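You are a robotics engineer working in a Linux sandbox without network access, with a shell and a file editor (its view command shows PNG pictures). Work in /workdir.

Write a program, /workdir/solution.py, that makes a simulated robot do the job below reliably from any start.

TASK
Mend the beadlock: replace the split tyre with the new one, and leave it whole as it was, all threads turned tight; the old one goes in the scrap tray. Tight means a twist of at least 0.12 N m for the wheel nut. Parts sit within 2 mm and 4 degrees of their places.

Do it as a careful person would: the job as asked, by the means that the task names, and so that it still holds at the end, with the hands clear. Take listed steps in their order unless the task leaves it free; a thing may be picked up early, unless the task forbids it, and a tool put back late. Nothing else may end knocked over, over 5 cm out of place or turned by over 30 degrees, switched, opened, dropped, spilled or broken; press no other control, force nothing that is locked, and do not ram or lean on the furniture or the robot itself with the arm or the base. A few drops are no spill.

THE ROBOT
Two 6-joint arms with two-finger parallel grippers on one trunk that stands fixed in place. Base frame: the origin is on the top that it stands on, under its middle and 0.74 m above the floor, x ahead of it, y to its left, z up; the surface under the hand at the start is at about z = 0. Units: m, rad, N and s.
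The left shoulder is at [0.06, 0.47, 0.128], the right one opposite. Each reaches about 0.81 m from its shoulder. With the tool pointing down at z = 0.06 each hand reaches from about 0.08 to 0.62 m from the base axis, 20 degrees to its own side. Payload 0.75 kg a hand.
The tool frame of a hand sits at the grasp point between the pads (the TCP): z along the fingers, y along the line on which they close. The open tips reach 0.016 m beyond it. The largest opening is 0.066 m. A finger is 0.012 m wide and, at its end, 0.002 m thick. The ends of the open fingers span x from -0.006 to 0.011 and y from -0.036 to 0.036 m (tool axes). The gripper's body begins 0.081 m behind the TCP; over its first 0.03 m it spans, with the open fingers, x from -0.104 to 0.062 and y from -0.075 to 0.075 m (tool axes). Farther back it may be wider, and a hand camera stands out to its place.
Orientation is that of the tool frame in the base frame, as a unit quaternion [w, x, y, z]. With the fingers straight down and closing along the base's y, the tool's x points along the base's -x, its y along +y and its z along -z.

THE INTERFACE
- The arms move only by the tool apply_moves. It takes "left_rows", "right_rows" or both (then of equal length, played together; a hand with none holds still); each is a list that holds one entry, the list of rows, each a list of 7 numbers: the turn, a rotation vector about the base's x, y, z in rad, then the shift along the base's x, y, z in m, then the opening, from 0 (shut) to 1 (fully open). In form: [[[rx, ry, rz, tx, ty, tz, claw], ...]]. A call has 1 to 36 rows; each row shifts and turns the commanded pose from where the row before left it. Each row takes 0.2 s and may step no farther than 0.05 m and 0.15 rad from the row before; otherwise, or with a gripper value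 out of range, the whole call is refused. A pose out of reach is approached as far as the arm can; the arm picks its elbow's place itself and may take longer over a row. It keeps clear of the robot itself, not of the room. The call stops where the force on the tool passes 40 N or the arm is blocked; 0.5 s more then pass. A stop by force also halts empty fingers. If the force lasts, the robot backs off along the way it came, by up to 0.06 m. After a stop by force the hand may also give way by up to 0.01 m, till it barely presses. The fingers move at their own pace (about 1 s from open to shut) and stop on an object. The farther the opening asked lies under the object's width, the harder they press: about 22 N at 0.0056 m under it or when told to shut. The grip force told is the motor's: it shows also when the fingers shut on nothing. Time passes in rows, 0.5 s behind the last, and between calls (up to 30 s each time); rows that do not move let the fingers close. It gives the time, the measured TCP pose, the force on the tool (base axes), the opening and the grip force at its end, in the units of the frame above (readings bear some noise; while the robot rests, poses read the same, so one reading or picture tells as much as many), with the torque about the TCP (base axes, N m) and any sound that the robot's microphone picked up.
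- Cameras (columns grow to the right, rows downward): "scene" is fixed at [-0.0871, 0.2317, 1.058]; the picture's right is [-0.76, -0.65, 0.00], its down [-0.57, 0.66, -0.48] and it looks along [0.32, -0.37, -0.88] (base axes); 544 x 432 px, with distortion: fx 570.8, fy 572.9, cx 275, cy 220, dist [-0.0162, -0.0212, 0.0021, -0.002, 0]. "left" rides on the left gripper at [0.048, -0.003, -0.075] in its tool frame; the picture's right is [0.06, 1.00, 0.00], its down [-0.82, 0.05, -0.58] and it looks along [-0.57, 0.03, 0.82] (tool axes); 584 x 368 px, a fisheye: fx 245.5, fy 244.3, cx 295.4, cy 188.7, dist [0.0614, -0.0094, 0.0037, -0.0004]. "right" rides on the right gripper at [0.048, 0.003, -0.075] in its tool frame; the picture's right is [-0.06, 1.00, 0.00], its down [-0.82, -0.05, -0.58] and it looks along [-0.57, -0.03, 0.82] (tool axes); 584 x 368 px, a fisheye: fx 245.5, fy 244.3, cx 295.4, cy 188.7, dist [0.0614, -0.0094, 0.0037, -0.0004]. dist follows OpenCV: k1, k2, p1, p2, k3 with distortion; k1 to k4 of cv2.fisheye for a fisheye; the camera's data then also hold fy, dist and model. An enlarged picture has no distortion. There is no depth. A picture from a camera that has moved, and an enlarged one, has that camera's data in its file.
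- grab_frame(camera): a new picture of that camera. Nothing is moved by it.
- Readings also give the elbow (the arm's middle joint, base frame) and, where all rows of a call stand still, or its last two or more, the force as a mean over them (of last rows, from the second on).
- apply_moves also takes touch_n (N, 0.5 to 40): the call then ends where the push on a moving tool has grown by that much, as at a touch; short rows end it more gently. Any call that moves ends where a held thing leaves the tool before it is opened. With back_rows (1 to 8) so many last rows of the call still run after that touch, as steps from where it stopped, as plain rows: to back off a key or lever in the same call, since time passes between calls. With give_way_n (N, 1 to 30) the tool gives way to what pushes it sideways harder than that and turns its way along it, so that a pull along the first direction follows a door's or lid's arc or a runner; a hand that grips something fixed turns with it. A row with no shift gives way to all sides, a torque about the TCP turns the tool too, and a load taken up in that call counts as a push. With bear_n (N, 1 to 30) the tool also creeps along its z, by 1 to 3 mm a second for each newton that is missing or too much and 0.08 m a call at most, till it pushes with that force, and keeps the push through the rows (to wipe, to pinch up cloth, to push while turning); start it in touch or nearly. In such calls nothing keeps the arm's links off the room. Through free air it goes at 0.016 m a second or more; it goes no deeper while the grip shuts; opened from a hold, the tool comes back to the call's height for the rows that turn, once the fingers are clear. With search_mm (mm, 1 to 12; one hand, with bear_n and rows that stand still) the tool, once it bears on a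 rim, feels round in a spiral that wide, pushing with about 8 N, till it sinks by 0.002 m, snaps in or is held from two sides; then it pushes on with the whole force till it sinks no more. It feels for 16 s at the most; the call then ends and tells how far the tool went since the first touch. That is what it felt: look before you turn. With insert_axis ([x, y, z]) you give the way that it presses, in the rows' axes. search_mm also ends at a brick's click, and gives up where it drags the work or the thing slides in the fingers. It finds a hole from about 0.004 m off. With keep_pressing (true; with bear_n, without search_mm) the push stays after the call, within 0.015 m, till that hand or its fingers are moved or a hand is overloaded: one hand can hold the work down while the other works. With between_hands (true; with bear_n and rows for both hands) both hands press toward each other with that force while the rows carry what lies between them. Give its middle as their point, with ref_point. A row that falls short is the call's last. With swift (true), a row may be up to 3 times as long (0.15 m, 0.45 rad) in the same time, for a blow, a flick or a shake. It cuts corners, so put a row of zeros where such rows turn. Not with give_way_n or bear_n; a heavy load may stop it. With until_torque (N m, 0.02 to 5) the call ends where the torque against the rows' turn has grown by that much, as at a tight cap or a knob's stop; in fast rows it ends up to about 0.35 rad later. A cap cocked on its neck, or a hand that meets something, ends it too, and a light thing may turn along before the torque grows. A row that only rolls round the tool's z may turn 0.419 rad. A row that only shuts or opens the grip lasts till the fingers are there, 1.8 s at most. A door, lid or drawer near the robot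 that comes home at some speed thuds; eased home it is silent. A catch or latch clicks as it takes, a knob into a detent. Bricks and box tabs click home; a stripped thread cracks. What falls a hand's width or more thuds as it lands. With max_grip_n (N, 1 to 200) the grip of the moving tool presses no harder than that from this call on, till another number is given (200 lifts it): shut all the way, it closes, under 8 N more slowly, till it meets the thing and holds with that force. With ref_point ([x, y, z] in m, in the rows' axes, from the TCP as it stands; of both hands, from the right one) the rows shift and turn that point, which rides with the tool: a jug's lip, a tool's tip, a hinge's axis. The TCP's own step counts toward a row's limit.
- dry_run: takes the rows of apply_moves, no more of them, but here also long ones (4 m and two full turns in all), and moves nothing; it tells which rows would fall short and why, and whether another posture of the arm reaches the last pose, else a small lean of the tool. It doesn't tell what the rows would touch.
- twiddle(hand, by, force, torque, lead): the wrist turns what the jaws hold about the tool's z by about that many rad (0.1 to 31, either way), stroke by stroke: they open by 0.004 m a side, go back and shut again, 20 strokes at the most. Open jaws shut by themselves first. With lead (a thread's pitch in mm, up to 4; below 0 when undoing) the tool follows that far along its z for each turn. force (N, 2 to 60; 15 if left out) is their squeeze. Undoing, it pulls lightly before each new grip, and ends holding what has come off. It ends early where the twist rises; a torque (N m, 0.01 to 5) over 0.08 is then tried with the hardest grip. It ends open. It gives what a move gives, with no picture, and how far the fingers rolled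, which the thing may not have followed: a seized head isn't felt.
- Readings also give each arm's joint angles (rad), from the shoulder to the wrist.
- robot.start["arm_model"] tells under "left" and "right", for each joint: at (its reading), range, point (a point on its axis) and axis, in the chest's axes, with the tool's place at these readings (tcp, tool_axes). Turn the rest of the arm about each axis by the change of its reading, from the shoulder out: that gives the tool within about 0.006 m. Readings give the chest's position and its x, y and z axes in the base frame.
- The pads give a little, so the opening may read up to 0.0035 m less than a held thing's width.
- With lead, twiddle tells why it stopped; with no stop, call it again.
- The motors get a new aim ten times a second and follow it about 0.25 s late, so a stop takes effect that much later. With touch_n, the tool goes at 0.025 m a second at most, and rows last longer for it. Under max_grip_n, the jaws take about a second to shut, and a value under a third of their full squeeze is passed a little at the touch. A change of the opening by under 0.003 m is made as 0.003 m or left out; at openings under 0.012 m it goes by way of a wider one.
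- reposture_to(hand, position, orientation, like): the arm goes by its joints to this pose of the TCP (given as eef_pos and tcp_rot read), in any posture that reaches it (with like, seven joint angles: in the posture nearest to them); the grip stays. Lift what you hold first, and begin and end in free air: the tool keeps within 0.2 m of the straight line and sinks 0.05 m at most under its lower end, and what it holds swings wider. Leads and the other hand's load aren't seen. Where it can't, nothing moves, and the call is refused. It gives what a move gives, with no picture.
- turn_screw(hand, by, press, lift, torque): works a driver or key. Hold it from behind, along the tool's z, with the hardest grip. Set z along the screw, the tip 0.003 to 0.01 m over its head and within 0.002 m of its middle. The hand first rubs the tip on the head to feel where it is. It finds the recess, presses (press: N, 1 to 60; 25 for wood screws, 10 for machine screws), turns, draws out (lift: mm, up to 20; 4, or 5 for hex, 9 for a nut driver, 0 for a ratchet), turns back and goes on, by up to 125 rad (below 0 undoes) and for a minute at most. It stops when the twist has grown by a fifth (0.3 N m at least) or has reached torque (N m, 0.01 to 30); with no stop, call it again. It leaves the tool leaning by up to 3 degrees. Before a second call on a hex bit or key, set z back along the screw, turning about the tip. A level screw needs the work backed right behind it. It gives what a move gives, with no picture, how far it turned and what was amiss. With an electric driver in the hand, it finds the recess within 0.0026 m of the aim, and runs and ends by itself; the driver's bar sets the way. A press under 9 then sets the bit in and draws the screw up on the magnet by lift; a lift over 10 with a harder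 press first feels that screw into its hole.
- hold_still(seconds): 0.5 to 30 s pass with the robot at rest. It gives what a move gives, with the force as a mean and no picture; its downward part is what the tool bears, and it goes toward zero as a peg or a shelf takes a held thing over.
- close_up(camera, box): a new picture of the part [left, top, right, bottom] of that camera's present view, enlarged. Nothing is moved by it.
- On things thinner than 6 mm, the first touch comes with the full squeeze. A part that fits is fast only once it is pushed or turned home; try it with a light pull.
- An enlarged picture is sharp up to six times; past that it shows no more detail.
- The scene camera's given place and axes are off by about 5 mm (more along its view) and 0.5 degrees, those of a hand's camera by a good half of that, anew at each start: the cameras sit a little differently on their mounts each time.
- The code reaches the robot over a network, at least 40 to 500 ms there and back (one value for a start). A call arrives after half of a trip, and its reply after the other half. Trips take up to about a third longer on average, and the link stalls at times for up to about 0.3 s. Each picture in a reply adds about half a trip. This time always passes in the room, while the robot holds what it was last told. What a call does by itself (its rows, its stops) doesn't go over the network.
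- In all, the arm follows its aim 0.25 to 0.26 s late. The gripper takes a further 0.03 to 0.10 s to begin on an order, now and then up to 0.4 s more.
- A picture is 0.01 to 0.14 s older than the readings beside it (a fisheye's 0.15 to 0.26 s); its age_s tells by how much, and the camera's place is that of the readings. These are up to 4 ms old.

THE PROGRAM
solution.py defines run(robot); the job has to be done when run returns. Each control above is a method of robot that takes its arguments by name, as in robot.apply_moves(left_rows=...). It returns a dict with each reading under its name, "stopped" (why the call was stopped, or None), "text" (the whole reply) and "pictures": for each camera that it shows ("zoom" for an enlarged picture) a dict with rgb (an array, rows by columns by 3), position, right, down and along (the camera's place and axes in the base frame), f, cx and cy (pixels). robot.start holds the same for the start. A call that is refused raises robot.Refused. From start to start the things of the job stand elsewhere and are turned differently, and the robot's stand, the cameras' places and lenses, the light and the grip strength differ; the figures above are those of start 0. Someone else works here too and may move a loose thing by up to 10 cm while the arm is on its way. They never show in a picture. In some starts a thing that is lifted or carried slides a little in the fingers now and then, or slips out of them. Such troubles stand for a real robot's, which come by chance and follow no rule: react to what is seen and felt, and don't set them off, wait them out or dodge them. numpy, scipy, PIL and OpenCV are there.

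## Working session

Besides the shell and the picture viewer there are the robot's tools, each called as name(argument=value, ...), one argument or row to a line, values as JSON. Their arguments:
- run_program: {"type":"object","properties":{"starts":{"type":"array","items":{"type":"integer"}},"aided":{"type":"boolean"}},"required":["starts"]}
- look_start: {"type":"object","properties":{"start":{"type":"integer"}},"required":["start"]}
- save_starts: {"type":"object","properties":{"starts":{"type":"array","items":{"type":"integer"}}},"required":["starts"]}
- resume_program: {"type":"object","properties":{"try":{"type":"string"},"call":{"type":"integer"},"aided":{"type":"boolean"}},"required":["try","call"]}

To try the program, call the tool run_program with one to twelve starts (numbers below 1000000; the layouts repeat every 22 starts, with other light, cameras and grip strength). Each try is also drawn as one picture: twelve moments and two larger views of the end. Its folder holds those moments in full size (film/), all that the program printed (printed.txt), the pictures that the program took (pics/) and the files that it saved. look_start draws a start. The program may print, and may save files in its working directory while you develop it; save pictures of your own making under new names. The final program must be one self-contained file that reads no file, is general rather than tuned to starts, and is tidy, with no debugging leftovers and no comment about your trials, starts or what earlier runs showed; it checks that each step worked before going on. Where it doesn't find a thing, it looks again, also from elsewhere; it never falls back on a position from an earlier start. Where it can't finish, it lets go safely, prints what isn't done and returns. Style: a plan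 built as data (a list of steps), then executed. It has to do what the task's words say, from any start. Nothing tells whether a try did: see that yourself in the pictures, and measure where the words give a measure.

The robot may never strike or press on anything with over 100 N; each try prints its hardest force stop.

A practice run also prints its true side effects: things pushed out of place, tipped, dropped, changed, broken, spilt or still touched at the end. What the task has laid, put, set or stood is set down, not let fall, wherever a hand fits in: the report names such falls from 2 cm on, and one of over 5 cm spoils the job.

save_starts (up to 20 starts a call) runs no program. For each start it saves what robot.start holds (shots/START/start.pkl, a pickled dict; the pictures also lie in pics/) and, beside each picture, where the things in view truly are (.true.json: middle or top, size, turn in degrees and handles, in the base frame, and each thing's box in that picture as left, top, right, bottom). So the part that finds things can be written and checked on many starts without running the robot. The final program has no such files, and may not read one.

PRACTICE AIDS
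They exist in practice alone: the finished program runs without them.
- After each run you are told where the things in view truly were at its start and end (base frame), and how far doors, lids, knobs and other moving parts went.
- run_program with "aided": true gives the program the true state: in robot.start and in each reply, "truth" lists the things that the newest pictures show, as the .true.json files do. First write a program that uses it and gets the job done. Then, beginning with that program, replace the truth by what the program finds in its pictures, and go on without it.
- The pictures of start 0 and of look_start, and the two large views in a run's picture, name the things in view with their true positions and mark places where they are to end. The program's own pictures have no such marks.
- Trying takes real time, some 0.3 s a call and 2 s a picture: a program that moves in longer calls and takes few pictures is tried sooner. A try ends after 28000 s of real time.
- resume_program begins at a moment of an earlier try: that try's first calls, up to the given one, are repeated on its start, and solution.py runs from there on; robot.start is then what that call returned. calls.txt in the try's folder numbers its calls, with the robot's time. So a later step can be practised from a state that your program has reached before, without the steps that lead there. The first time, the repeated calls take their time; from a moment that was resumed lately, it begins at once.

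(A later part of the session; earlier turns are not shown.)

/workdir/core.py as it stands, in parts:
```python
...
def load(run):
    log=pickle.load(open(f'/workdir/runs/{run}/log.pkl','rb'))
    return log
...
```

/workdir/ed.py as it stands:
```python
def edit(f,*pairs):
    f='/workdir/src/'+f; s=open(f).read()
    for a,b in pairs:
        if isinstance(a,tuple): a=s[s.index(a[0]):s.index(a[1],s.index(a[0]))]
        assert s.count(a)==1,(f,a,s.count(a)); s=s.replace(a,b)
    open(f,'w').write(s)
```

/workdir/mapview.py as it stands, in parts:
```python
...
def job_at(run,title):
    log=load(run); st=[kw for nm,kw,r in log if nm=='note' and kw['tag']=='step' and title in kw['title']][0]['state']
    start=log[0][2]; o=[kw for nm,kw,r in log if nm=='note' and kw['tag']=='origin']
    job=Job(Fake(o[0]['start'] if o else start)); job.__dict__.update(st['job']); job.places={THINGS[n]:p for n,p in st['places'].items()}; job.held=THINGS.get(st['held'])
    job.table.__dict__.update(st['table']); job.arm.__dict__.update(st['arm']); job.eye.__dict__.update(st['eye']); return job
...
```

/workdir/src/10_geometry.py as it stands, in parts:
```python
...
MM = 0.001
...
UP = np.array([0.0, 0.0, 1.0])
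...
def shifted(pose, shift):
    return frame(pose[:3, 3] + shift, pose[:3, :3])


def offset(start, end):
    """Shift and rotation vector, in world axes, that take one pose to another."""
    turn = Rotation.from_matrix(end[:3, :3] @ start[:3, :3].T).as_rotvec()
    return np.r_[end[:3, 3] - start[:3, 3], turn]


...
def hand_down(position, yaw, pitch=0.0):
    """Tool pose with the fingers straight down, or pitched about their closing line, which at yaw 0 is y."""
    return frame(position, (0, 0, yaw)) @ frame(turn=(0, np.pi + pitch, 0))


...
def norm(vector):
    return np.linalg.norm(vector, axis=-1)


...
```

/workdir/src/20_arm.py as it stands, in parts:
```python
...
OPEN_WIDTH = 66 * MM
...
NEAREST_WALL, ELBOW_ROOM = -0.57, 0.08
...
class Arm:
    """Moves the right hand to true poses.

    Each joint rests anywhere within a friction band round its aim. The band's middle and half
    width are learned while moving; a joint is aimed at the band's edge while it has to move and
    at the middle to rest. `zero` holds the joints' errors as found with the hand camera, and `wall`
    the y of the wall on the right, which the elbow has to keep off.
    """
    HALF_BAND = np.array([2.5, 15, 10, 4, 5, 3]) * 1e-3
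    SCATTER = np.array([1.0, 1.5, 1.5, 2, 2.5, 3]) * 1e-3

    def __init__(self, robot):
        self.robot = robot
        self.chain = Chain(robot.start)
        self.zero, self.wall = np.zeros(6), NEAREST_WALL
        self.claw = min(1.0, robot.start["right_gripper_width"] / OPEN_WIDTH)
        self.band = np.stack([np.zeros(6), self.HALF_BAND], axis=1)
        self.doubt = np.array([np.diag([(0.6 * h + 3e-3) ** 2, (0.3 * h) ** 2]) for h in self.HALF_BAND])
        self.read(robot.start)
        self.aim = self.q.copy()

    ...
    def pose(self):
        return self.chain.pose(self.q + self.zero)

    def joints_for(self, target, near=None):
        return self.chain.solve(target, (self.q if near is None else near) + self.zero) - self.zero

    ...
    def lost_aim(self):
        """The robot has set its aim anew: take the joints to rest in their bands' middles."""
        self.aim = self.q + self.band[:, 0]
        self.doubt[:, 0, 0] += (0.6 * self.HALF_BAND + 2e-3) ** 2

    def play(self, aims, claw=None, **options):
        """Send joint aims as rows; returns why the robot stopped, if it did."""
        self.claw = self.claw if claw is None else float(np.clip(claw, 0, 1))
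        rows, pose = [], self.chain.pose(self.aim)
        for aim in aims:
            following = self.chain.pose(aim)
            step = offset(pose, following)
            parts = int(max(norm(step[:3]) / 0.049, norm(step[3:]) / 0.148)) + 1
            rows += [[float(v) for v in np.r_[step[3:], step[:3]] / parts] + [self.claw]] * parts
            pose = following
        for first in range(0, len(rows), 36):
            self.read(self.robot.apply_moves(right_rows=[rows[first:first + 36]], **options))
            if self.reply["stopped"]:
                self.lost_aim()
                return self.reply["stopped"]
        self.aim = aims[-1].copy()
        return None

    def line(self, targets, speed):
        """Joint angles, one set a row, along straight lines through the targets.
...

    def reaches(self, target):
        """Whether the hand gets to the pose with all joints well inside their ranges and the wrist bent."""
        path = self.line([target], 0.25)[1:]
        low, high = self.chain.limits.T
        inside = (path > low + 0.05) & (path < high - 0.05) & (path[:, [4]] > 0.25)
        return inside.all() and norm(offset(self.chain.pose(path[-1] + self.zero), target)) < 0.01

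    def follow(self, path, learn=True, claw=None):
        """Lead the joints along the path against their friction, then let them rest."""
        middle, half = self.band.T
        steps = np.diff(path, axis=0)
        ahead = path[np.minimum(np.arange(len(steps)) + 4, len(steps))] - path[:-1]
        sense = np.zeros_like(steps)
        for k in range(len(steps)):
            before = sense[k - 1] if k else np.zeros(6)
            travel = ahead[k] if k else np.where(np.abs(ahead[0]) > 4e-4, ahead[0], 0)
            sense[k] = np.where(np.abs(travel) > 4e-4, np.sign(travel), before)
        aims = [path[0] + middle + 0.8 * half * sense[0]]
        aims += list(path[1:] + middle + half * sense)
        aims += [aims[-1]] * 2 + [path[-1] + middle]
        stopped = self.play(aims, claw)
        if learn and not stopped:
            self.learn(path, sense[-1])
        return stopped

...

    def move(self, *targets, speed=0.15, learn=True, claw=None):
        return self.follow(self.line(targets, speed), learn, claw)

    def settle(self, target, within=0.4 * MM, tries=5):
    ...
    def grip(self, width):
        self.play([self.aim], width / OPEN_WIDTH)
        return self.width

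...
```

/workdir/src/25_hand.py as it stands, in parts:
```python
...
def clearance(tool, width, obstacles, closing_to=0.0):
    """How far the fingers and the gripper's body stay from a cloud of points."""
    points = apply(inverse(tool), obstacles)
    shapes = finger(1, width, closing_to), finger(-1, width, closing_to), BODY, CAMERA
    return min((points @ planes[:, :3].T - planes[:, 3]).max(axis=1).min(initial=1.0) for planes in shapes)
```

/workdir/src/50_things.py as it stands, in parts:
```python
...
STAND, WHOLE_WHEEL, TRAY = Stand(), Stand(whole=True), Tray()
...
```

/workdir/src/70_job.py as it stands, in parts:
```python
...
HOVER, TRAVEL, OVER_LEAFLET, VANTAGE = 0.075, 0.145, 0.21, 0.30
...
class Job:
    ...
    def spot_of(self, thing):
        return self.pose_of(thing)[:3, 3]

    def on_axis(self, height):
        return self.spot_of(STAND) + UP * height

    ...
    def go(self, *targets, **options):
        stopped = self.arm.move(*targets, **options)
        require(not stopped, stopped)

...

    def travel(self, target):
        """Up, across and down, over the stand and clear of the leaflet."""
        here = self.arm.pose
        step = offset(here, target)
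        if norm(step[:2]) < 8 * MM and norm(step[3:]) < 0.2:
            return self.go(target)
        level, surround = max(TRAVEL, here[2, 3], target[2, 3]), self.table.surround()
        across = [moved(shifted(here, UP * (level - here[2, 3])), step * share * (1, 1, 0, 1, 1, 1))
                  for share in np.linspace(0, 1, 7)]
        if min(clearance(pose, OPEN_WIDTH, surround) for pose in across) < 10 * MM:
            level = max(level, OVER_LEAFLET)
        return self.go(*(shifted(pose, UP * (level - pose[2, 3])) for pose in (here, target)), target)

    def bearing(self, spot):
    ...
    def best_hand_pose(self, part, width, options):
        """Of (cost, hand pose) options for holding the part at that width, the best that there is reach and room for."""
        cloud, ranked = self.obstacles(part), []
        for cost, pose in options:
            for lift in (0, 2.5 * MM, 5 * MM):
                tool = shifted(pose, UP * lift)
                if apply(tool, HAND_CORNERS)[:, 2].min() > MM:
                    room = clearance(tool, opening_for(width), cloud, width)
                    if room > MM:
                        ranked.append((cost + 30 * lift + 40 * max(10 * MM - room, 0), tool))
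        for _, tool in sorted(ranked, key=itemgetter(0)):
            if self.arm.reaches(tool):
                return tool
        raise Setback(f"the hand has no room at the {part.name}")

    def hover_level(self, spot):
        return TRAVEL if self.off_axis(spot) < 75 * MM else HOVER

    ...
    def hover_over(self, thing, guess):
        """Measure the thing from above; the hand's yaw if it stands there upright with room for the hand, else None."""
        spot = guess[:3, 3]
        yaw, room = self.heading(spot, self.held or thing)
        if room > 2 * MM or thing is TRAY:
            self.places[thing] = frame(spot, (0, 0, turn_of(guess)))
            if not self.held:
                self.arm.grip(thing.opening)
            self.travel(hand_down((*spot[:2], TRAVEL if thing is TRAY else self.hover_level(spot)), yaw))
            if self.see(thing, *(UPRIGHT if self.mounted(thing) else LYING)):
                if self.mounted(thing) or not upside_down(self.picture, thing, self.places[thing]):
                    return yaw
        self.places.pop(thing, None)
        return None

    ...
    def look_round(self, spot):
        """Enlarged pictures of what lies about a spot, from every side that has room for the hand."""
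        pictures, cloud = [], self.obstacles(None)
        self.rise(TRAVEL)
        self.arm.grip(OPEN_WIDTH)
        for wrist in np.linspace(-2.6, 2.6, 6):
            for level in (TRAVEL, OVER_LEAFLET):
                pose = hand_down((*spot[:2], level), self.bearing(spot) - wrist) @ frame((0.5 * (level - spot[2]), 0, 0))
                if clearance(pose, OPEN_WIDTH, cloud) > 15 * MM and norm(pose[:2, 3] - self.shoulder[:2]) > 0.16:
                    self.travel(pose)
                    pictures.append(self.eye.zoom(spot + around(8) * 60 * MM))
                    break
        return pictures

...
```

```bash
cd /workdir && cat > q.py <<'EOF'
from ed import edit
edit('20_arm.py',
('''        self.zero, self.wall = np.zeros(6), NEAREST_WALL
''','''        self.zero, self.wall = np.zeros(6), NEAREST_WALL
        self.limits = np.maximum(self.chain.limits[:, 0] + 0.05, self.LEAST_BEND), self.chain.limits[:, 1] - 0.05
'''),
('''    SCATTER = np.array([1.0, 1.5, 1.5, 2, 2.5, 3]) * 1e-3
''','''    SCATTER = np.array([1.0, 1.5, 1.5, 2, 2.5, 3]) * 1e-3
    LEAST_BEND = np.array([-np.inf, -np.inf, 0.4, -np.inf, 0.3, -np.inf])
'''),
('''            if self.reply["stopped"]:
                self.lost_aim()
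                return self.reply["stopped"]
''','''            stopped = self.reply["stopped"] or ("out of reach" in self.reply["text"] and "the arm fell short")
            if stopped:
                self.lost_aim()
                return stopped
'''),
(('''    def reaches(self''','''    def follow(self'''),'''    def reaches(self, *targets):
        """Whether the hand gets through the poses to the last with all joints within their limits."""
        path = self.line(targets, 0.25)[1:]
        miss = offset(self.chain.pose(path[-1] + self.zero), targets[-1])
        return np.array_equal(path, path.clip(*self.limits)) and norm(miss) < 0.01

'''),
('''        return self.follow(self.line(targets, speed), learn, claw)
''','''        path = self.line(targets, speed)
        if np.abs(path - path.clip(*self.limits)).max() > 0.15:
            return "that is out of the arm's reach"
        return self.follow(path.clip(*self.limits), learn)
'''),
('def move(self, *targets, speed=0.15, learn=True, claw=None)','def move(self, *targets, speed=0.15, learn=True)'),
('def follow(self, path, learn=True, claw=None)','def follow(self, path, learn=True)'),
('self.play(aims, claw)','self.play(aims)'),
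('def play(self, aims, claw=None, **options)','def play(self, aims)'),
('''        self.claw = self.claw if claw is None else float(np.clip(claw, 0, 1))
''',''),
(', **options))\n','))\n'),
('''        self.play([self.aim], width / OPEN_WIDTH)
''','''        self.claw = float(width / OPEN_WIDTH)
        self.play([self.aim])
'''))
edit('70_job.py',
(('''    def travel(self''','''        level, surround'''),'''    def route(self, target):
        """The poses on the way: up, across and down, over the stand and clear of the leaflet."""
        here = self.arm.pose
        step = offset(here, target)
        if norm(step[:2]) < 8 * MM and norm(step[3:]) < 0.2:
            return [target]
'''),
('''        return self.go(*(shifted(pose, UP * (level - pose[2, 3])) for pose in (here, target)), target)
''','''        return [shifted(pose, UP * (level - pose[2, 3])) for pose in (here, target)] + [target]

    def travel(self, target):
        self.go(*self.route(target))

    def can_travel(self, target):
        return self.arm.reaches(*self.route(target))
'''),
('if self.arm.reaches(tool):','if self.can_travel(tool):'),
('''        if room > 2 * MM or thing is TRAY:
''','''        hover = hand_down((*spot[:2], TRAVEL if thing is TRAY else self.hover_level(spot)), yaw)
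        if thing is TRAY or (room > 2 * MM and self.can_travel(hover)):
'''),
('''            self.travel(hand_down((*spot[:2], TRAVEL if thing is TRAY else self.hover_level(spot)), yaw))
''','''            self.travel(hover)
'''),
('''                if clearance(pose, OPEN_WIDTH, cloud) > 15 * MM and norm(pose[:2, 3] - self.shoulder[:2]) > 0.16:
''','''                if clearance(pose, OPEN_WIDTH, cloud) > 15 * MM and self.can_travel(pose):
'''))
EOF
python3 q.py; cat lay.py; grep -c "leant" runs/027*/calls.txt; python3 - <<'EOF'
import sys; sys.path.insert(0,'/workdir')
from core import *
import glob
for f in sorted(glob.glob('runs/027*/log.pkl')): print(f,sum('leant' in (r.get('text') or '') for n,kw,r in load(f.split('/')[1])))
EOF
```

```text
import json,glob,pickle,numpy as np
for s in range(22):
    t={}
    for f in glob.glob(f'shots/{s}/pics/*scene.true.json')+glob.glob(f'shots/{s}/*scene.true.json'):
        d=json.load(open(f))
        d=d if isinstance(d,list) else d.get('things',d)
        for th in d: t.setdefault(th['name'],th)
    st=pickle.load(open(f'shots/{s}/start.pkl','rb'))
    if s==0: print(t['scrap tray'],t['wheel leaflet'],t['new tyre'])
    g=lambda n:(np.round(t[n].get('centre',t[n].get('top'))[:2],3).tolist(),t[n].get('yaw')) if n in t else None
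    print(s,'stand',g('bead ring'),'tyre',g('new tyre'),'tray',g('scrap tray'),'leaf',g('wheel leaflet'),'hand',np.round(st['right_eef_pos'],2))
runs/027_start0/calls.txt:0
runs/027_start13/calls.txt:0
runs/027_start2/calls.txt:0
runs/027_start21/calls.txt:0
runs/027_start3/calls.txt:0
runs/027_start5/calls.txt:0
runs/027_start0/log.pkl 0
runs/027_start13/log.pkl 0
runs/027_start2/log.pkl 0
runs/027_start21/log.pkl 0
runs/027_start3/log.pkl 0
runs/027_start5/log.pkl 0
```

```bash
cd /workdir && python3 lay.py | tail -22 | cut -c1-150; cat > q.py <<'EOF'
from mapview import *
for run in ('027_start2','027_start21'):
    job=job_at(run,'put on the new tyre'); arm=job.arm; print(run,arm.wall,job.spot_of(STAND))
    arm.q=arm.joints_for(hand_down(job.on_axis(TRAVEL),0))
    for x in np.arange(0.52,-0.03,-0.04):
        row=''
        for y in np.arange(0.16,-0.72,-0.02):
            h=hand_down((x,y,HOVER),0)
            row+='#' if job.can_travel(h) else ('+' if np.abs((p:=arm.line(job.route(h),0.25))-p.clip(*arm.limits)).max()<0.15 else '.')
        print('%.2f'%x,row)
EOF
python3 q.py
```

```text
0 stand ([0.347, -0.15], -90.0) tyre ([0.179, -0.24], -150.0) tray ([0.226, -0.016], -92.0) leaf ([0.602, -0.112], -92.0) hand [ 0.3  -0.29  0.33]
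1 stand ([0.297, -0.2], -90.0) tyre ([0.403, -0.096], 144.0) tray ([0.219, -0.021], -119.0) leaf ([0.582, -0.205], -90.0) hand [ 0.37 -0.39  0.29]
2 stand ([0.347, -0.15], -90.0) tyre ([0.293, -0.037], -173.0) tray ([0.345, -0.325], -121.0) leaf ([0.59, -0.204], -101.0) hand [ 0.35 -0.36  0.26]
3 stand ([0.347, -0.15], -90.0) tyre ([0.396, -0.335], -3.0) tray ([0.253, -0.02], -74.0) leaf ([0.581, -0.168], -89.0) hand [ 0.32 -0.32  0.31]
4 stand ([0.247, -0.35], -90.0) tyre ([0.137, -0.279], 42.0) tray ([0.279, -0.128], -112.0) leaf ([0.449, -0.448], -94.0) hand [ 0.36 -0.38  0.3 ]
5 stand ([0.247, -0.2], -90.0) tyre ([0.315, -0.347], 38.0) tray ([0.311, -0.06], -119.0) leaf ([0.513, -0.249], -88.0) hand [ 0.28 -0.37  0.29]
6 stand ([0.247, -0.25], -90.0) tyre ([0.173, -0.377], -80.0) tray ([0.236, -0.077], -116.0) leaf ([0.457, -0.357], -82.0) hand [ 0.27 -0.42  0.29]
7 stand ([0.247, -0.2], -90.0) tyre ([0.126, -0.258], -153.0) tray ([0.189, 0.011], -88.0) leaf ([0.475, -0.311], -85.0) hand [ 0.34 -0.44  0.34]
8 stand ([0.197, -0.25], -90.0) tyre ([0.298, -0.266], -75.0) tray ([0.27, -0.045], -84.0) leaf ([0.46, -0.248], -89.0) hand [ 0.29 -0.37  0.29]
9 stand ([0.247, -0.2], -90.0) tyre ([0.237, -0.319], -6.0) tray ([0.26, -0.029], -97.0) leaf ([0.468, -0.297], -89.0) hand [ 0.33 -0.39  0.28]
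10 stand ([0.247, -0.2], -90.0) tyre ([0.244, -0.313], 40.0) tray ([0.209, -0.028], -101.0) leaf ([0.434, -0.193], -92.0) hand [ 0.28 -0.31  0.34]
11 stand ([0.347, -0.3], -90.0) tyre ([0.251, -0.26], -92.0) tray ([0.289, -0.118], -80.0) leaf ([0.545, -0.202], -84.0) hand [ 0.33 -0.37  0.3 ]
12 stand ([0.247, -0.2], -90.0) tyre ([0.229, -0.116], 167.0) tray ([0.166, 0.0], -95.0) leaf ([0.432, -0.24], -88.0) hand [ 0.33 -0.44  0.33]
13 stand ([0.347, -0.2], -90.0) tyre ([0.333, -0.334], -164.0) tray ([0.339, -0.039], -96.0) leaf None hand [ 0.29 -0.43  0.37]
14 stand ([0.197, -0.3], -90.0) tyre ([0.113, -0.281], 146.0) tray ([0.176, -0.11], -115.0) leaf ([0.411, -0.161], -83.0) hand [ 0.34 -0.44  0.26]
15 stand ([0.347, -0.2], -90.0) tyre ([0.209, -0.178], -12.0) tray ([0.319, -0.037], -58.0) leaf None hand [ 0.24 -0.34  0.38]
16 stand ([0.347, -0.2], -90.0) tyre ([0.352, -0.323], 139.0) tray ([0.237, -0.107], -91.0) leaf ([0.575, -0.146], -81.0) hand [ 0.39 -0.41  0.29]
17 stand ([0.347, -0.3], -90.0) tyre ([0.203, -0.33], -8.0) tray ([0.257, -0.125], -125.0) leaf None hand [ 0.32 -0.46  0.33]
18 stand ([0.197, -0.25], -90.0) tyre ([0.081, -0.323], -30.0) tray ([0.154, -0.073], -90.0) leaf ([0.417, -0.313], -102.0) hand [ 0.28 -0.31  0.34]
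19 stand ([0.347, -0.25], -90.0) tyre ([0.402, -0.348], 49.0) tray ([0.268, -0.07], -122.0) leaf None hand [ 0.33 -0.46  0.29]
20 stand ([0.197, -0.25], -90.0) tyre ([0.151, -0.351], -137.0) tray ([0.133, -0.11], -65.0) leaf ([0.442, -0.254], -101.0) hand [ 0.27 -0.37  0.3 ]
21 stand ([0.247, -0.25], -90.0) tyre ([0.248, -0.364], 105.0) tray ([0.133, -0.101], -72.0) leaf ([0.495, -0.307], -88.0) hand [ 0.29 -0.39  0.28]
027_start2 -0.5779999999999998 [ 0.3434 -0.1442  0.    ]
0.52 ++.............#..+#################........
0.48 .++++++.+......+####################+.......
0.44 +.+.++.+..+#########################++......
0.40 .+..+....+###########################++.....
0.36 ........###############################++...
0.32 .......#################################+++.
0.28 ......####################################++
0.24 ...+.######################################+
0.20 .+...###################++++++##############
0.16 ....##################+++++++++#############
0.12 ....#################+++++++++++############
0.08 ..+.#################+++++++++++############
0.04 +.+.#################+++++++++++.###########
0.00 ....#################+++++++++++...++#######
027_start21 -0.6839999999999999 [ 0.2537 -0.2511  0.    ]
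0.52 +......+..+...#...+#########################
0.48 ..+..+..+......+############################
0.44 .+....+......###############################
0.40 ++.+....#..#################################
0.36 +.+.++.+####################################
0.32 ....+.+#####################################
0.28 ...+.+######################################
0.24 +.+..#######################################
0.20 +.+..#######################################
0.16 ....########################################
0.12 ...+#######################+++##############
0.08 ....#####################++++++#############
0.04 .+..#####################++++++#.###########
0.00 ....#######################+++##...#########
```

```bash
cd /workdir; ls; wc -l src/*.py; cat build.sh
```

```text
__pycache__
an1.py
an2.py
an3.py
an4.py
ba0.py
ba1.py
ba2.py
build.sh
core.py
dev_fall.py
dev_log.py
dev_resume.py
devview.py
dims.py
dims2.py
ed.py
exp.py
exp_b.py
exp_c.py
exp_d.py
exp_e.py
exp_f.py
exp_g.py
exp_h.py
exp_head.py
exp_i.py
exp_j.py
fing.py
lay.py
lib0.py
mapview.py
mont.py
notes.py
pics
q.py
refit.py
runs
shots
show.py
solution.py
src
src_027
src_old
start0
t1.py
t2.py
t3.py
tmp
  134 src/10_geometry.py
  190 src/20_arm.py
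   42 src/25_hand.py
   74 src/30_camera.py
  114 src/40_edges.py
  157 src/50_things.py
   74 src/55_table.py
   74 src/58_fallen.py
   81 src/60_eye.py
  591 src/70_job.py
 1531 total
#!/bin/bash
# dev build: all sources + optional extras + recorder
cat src/[0-8]*.py > solution.py; echo >> solution.py; cat "$@" dev_log.py >> solution.py; python3 -m py_compile solution.py && echo built
```

```bash
cd /workdir; cat src/00*.py 2>/dev/null; cat src/10_geometry.py src/20_arm.py
```

```text
from functools import partial
from itertools import chain, product
from operator import itemgetter

import cv2
import numpy as np
from scipy.ndimage import minimum_filter1d
from scipy.optimize import least_squares
from scipy.spatial.transform import Rotation

MM = 0.001
DEG = np.pi / 180
UP = np.array([0.0, 0.0, 1.0])


# ---------------------------------------------------------------- geometry

def frame(position=(0, 0, 0), turn=(0, 0, 0)):
    """A 4x4 pose from a position and a rotation vector or matrix."""
    pose = np.eye(4)
    turn = np.asarray(turn, float)
    pose[:3, :3] = turn if turn.ndim == 2 else cv2.Rodrigues(turn)[0]
    pose[:3, 3] = position
    return pose


def inverse(pose):
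    return frame(-pose[:3, :3].T @ pose[:3, 3], pose[:3, :3].T)


def apply(pose, points):
    return np.asarray(points, float) @ pose[:3, :3].T + pose[:3, 3]


def shifted(pose, shift):
    return frame(pose[:3, 3] + shift, pose[:3, :3])


def offset(start, end):
    """Shift and rotation vector, in world axes, that take one pose to another."""
    turn = Rotation.from_matrix(end[:3, :3] @ start[:3, :3].T).as_rotvec()
    return np.r_[end[:3, 3] - start[:3, 3], turn]


def moved(pose, step):
    """The inverse of offset: the pose after that shift and turn."""
    return frame(pose[:3, 3] + step[:3], frame(turn=step[3:])[:3, :3] @ pose[:3, :3])


def hand_down(position, yaw, pitch=0.0):
    """Tool pose with the fingers straight down, or pitched about their closing line, which at yaw 0 is y."""
    return frame(position, (0, 0, yaw)) @ frame(turn=(0, np.pi + pitch, 0))


def yaw_of(tool):
    return np.arctan2(-tool[0, 1], tool[1, 1])


def turn_of(pose):
    return np.arctan2(pose[1, 0], pose[0, 0])


def lean(pose):
    """Angle between the pose's z axis and the vertical, either way up."""
    return np.arccos(min(1.0, abs(pose[2, 2])))


def tilt(pose):
    """Angle between the pose's z axis and straight up."""
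    return np.arccos(np.clip(pose[2, 2], -1, 1))


def wrap(angle, period=2 * np.pi):
    return (angle + period / 2) % period - period / 2


def norm(vector):
    return np.linalg.norm(vector, axis=-1)


def unit(vector):
    return vector / (norm(vector) + 1e-12)


def ramp(value, zero, one):
    return np.clip((value - zero) / (one - zero), 0, 1)


class Chain:
    """The right arm's kinematics, over its six real joints."""
    JOINTS = [0, 1, 3, 4, 5, 6]

    def __init__(self, start):
        model = start["arm_model"]["right"]
        chest = np.array(start["chest position"])
        self.home = np.array(model["at"])[self.JOINTS]
        self.limits = np.array(model["range"])[self.JOINTS]
        self.points = np.array(model["point"])[self.JOINTS] + chest
        self.axes = np.array(model["axis"])[self.JOINTS]
        self.axes /= norm(self.axes)[:, None]
        tool_axes = Rotation.from_matrix(np.array(model["tool_axes"]).T).as_matrix()
        self.tool = frame(np.array(model["tcp"]) + chest, tool_axes)

    def forward(self, q):
        """Tool pose, Jacobian, and the elbow's place."""
        pose, axes, points = np.eye(4), [], []
        for axis, point, angle in zip(self.axes, self.points, q - self.home):
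            axes.append(pose[:3, :3] @ axis)
            points.append(apply(pose, point))
            turn = cv2.Rodrigues(axis * angle)[0]
            pose = pose @ frame(point - turn @ point, turn)
        pose = pose @ self.tool
        axes = np.array(axes)
        return pose, np.vstack([np.cross(axes, pose[:3, 3] - np.array(points)).T, axes.T]), points[2]

    def pose(self, q):
        return self.forward(q)[0]

    def jacobian(self, q):
        return self.forward(q)[1]

    def elbow(self, q):
        return self.forward(q)[2]

    def solve(self, target, q):
        """Joint angles near q that reach the target."""
        for _ in range(40):
            pose, jacobian, _ = self.forward(q)
            error = offset(pose, target)
            if np.abs(error).max() < 1e-6:
                break
            step = np.linalg.solve(jacobian.T @ jacobian + 1e-6 * np.eye(6), jacobian.T @ error)
            q = q + step * min(1.0, 0.3 / np.abs(step).max())
        return q


# ---------------------------------------------------------------- the arm

OPEN_WIDTH = 66 * MM
TIPS, PADS = np.array([0, 0, 16 * MM]), np.array([3, 0, 9]) * MM
NEAREST_WALL, ELBOW_ROOM = -0.57, 0.08


def opening_for(width):
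    return min(OPEN_WIDTH, width + 17.5 * MM)


class Arm:
    """Moves the right hand to true poses.

    Each joint rests anywhere within a friction band round its aim. The band's middle and half
    width are learned while moving; a joint is aimed at the band's edge while it has to move and
    at the middle to rest. `zero` holds the joints' errors as found with the hand camera, and `wall`
    the y of the wall on the right, which the elbow has to keep off.
    """
    HALF_BAND = np.array([2.5, 15, 10, 4, 5, 3]) * 1e-3
    SCATTER = np.array([1.0, 1.5, 1.5, 2, 2.5, 3]) * 1e-3
    LEAST_BEND = np.array([-np.inf, -np.inf, 0.4, -np.inf, 0.3, -np.inf])

    def __init__(self, robot):
        self.robot = robot
        self.chain = Chain(robot.start)
        self.zero, self.wall = np.zeros(6), NEAREST_WALL
        self.limits = np.maximum(self.chain.limits[:, 0] + 0.05, self.LEAST_BEND), self.chain.limits[:, 1] - 0.05
        self.claw = min(1.0, robot.start["right_gripper_width"] / OPEN_WIDTH)
        self.band = np.stack([np.zeros(6), self.HALF_BAND], axis=1)
        self.doubt = np.array([np.diag([(0.6 * h + 3e-3) ** 2, (0.3 * h) ** 2]) for h in self.HALF_BAND])
        self.read(robot.start)
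        self.aim = self.q.copy()

    def read(self, reply):
        """Take in a reply; the tool's pose refines the coarser joint readings."""
        self.reply = reply
        self.width = reply["right_gripper_width"]
        w, x, y, z = reply["right_tcp_rot"]
        told = frame(reply["right_eef_pos"], Rotation.from_quat([x, y, z, w]).as_matrix())
        q = np.array(reply["right_joint angles"])[Chain.JOINTS]
        pose, jacobian, _ = self.chain.forward(q)
        weight = np.array([12, 12, 12, 1, 1, 1.0])
        self.q = q + np.linalg.lstsq(np.vstack([jacobian * weight[:, None], np.eye(6)]),
                                     np.r_[offset(pose, told) * weight, np.zeros(6)], rcond=None)[0]

    @property
    def pose(self):
        return self.chain.pose(self.q + self.zero)

    def joints_for(self, target, near=None):
        return self.chain.solve(target, (self.q if near is None else near) + self.zero) - self.zero

    def elbow_room(self, q):
        return self.chain.elbow(q + self.zero)[1] - self.wall - ELBOW_ROOM

    def joints_off_wall(self, target, near):
        """Joints for the target; where the elbow would swing back to the wall, the hand leans instead."""
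        q = self.joints_for(target, near)
        for angle in np.arange(1, 30) * DEG:
            if self.elbow_room(q) > 0:
                break
            q = self.joints_for(moved(target, angle * np.array([0, 0, 0, -np.sin(q[0]), np.cos(q[0]), 0])), q)
        return q

    def lost_aim(self):
        """The robot has set its aim anew: take the joints to rest in their bands' middles."""
        self.aim = self.q + self.band[:, 0]
        self.doubt[:, 0, 0] += (0.6 * self.HALF_BAND + 2e-3) ** 2

    def play(self, aims):
        """Send joint aims as rows; returns why the robot stopped, if it did."""
        rows, pose = [], self.chain.pose(self.aim)
        for aim in aims:
            following = self.chain.pose(aim)
            step = offset(pose, following)
            parts = int(max(norm(step[:3]) / 0.049, norm(step[3:]) / 0.148)) + 1
            rows += [[float(v) for v in np.r_[step[3:], step[:3]] / parts] + [self.claw]] * parts
            pose = following
        for first in range(0, len(rows), 36):
            self.read(self.robot.apply_moves(right_rows=[rows[first:first + 36]]))
            stopped = self.reply["stopped"] or ("out of reach" in self.reply["text"] and "the arm fell short")
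            if stopped:
                self.lost_aim()
                return stopped
        self.aim = aims[-1].copy()
        return None

    def line(self, targets, speed):
        """Joint angles, one set a row, along straight lines through the targets.

        The last joint goes the way round that stays within its range.
        """
        path = [self.q]
        for target in targets:
            q = path[-1]
            pose = self.chain.pose(q + self.zero)
            turn = pose[:3, :3].T @ target[:3, :3]
            roll = np.arctan2(turn[1, 0] - turn[0, 1], turn[0, 0] + turn[1, 1])
            step = offset(pose, target @ frame(turn=(0, 0, -roll)))
            ends = q[5], np.clip(wrap(self.joints_for(moved(pose, step), q)[5] + roll), -3.0, 3.0)
            count = int(max(norm(step[:3]) / (0.2 * speed), norm(step[3:]) / 0.12, np.ptp(ends) / 0.13)) + 1
            for share in np.linspace(0, 1, count + 1)[1:]:
                q = self.joints_off_wall(moved(pose, step * share), q)
                path.append(np.r_[q[:5], np.interp(share, (0, 1), ends)])

    def reaches(self, *targets):
        """Whether the hand gets through the poses to the last with all joints within their limits."""
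        path = self.line(targets, 0.25)[1:]
        miss = offset(self.chain.pose(path[-1] + self.zero), targets[-1])
        return np.array_equal(path, path.clip(*self.limits)) and norm(miss) < 0.01

    def follow(self, path, learn=True):
        """Lead the joints along the path against their friction, then let them rest."""
        middle, half = self.band.T
        steps = np.diff(path, axis=0)
        ahead = path[np.minimum(np.arange(len(steps)) + 4, len(steps))] - path[:-1]
        sense = np.zeros_like(steps)
        for k in range(len(steps)):
            before = sense[k - 1] if k else np.zeros(6)
            travel = ahead[k] if k else np.where(np.abs(ahead[0]) > 4e-4, ahead[0], 0)
            sense[k] = np.where(np.abs(travel) > 4e-4, np.sign(travel), before)
        aims = [path[0] + middle + 0.8 * half * sense[0]]
        aims += list(path[1:] + middle + half * sense)
        aims += [aims[-1]] * 2 + [path[-1] + middle]
        stopped = self.play(aims)
        if learn and not stopped:
            self.learn(path, sense[-1])
        return stopped

    def learn(self, path, sense):
        """A Kalman step on each joint's band from how far it fell short."""
        travel = np.abs(np.diff(path, axis=0)).sum(axis=0).max()
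        for j in np.flatnonzero(sense):
            self.doubt[j] += np.diag([1.0, 0.3]) * ((0.02 * travel) ** 2 + 0.5e-3 ** 2)
            edge = np.array([1.0, sense[j]])
            short = path[-1, j] - self.q[j]
            if short * sense[j] > 0 and abs(self.q[j] - path[0, j]) < 0.3 * abs(path[-1, j] - path[0, j]):
                short += sense[j] * (0.08 * self.band[j, 1] + 0.5e-3)
            gain = self.doubt[j] @ edge / (edge @ self.doubt[j] @ edge + self.SCATTER[j] ** 2)
            self.band[j] += gain * short
            self.band[j, 1] = np.clip(self.band[j, 1], 0.3 * self.HALF_BAND[j], 2.2 * self.HALF_BAND[j])
            self.doubt[j] -= np.outer(gain, edge @ self.doubt[j])

    def move(self, *targets, speed=0.15, learn=True):
        path = self.line(targets, speed)
        if np.abs(path - path.clip(*self.limits)).max() > 0.15:
            return "that is out of the arm's reach"
        return self.follow(path.clip(*self.limits), learn)

    def settle(self, target, within=0.4 * MM, tries=5):
        """Small moves till the fingertips are that near their place; returns the miss."""
        for attempt in range(tries + 1):
            error = offset(self.pose, target)
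            miss = apply(target, TIPS) - apply(self.pose, TIPS)
            askew = norm(error[3:5]) > 0.6 * DEG or abs(error[5]) > 1.2 * DEG
            if attempt == tries or (norm(miss * (1, 1, 0.6)) < within and not askew):
                break
            if askew:
                goal = self.joints_for(target)
            else:
                jacobian = self.chain.jacobian(self.q + self.zero)
                goal = self.q + np.r_[np.linalg.solve(jacobian[:3, :3], miss), 0, 0, 0]
            if self.follow(np.array([self.q, goal])):
                break
        return norm(miss)

    def wriggle(self, target):
        """A short move, kept up while the last joint turns to and fro, so that a part on a rim slides in."""
        twist = 0.14 * np.array([0, 0, 0, 1, 2, 1, 0, -1, -2, -1, 0])
        path = self.q + np.outer(np.minimum(np.arange(len(twist)) / 2, 1), self.joints_for(target) - self.q)
        path[:, 5] += twist
        return self.follow(path, learn=False)

    def roll(self, turn, rise=0.0):
        """Turn the last joint, clockwise from above, while the other joints only give a slight rise."""
        step = np.linalg.solve(self.chain.jacobian(self.q), np.r_[UP * rise, 0, 0, 0])
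        step[5] = turn
        return self.play(self.aim + np.outer(np.linspace(0, 1, int(abs(turn) / 0.145) + 2)[1:], step))

    def grip(self, width):
        self.claw = float(width / OPEN_WIDTH)
        self.play([self.aim])
        return self.width

    def release(self):
        self.grip(opening_for(self.width))
```

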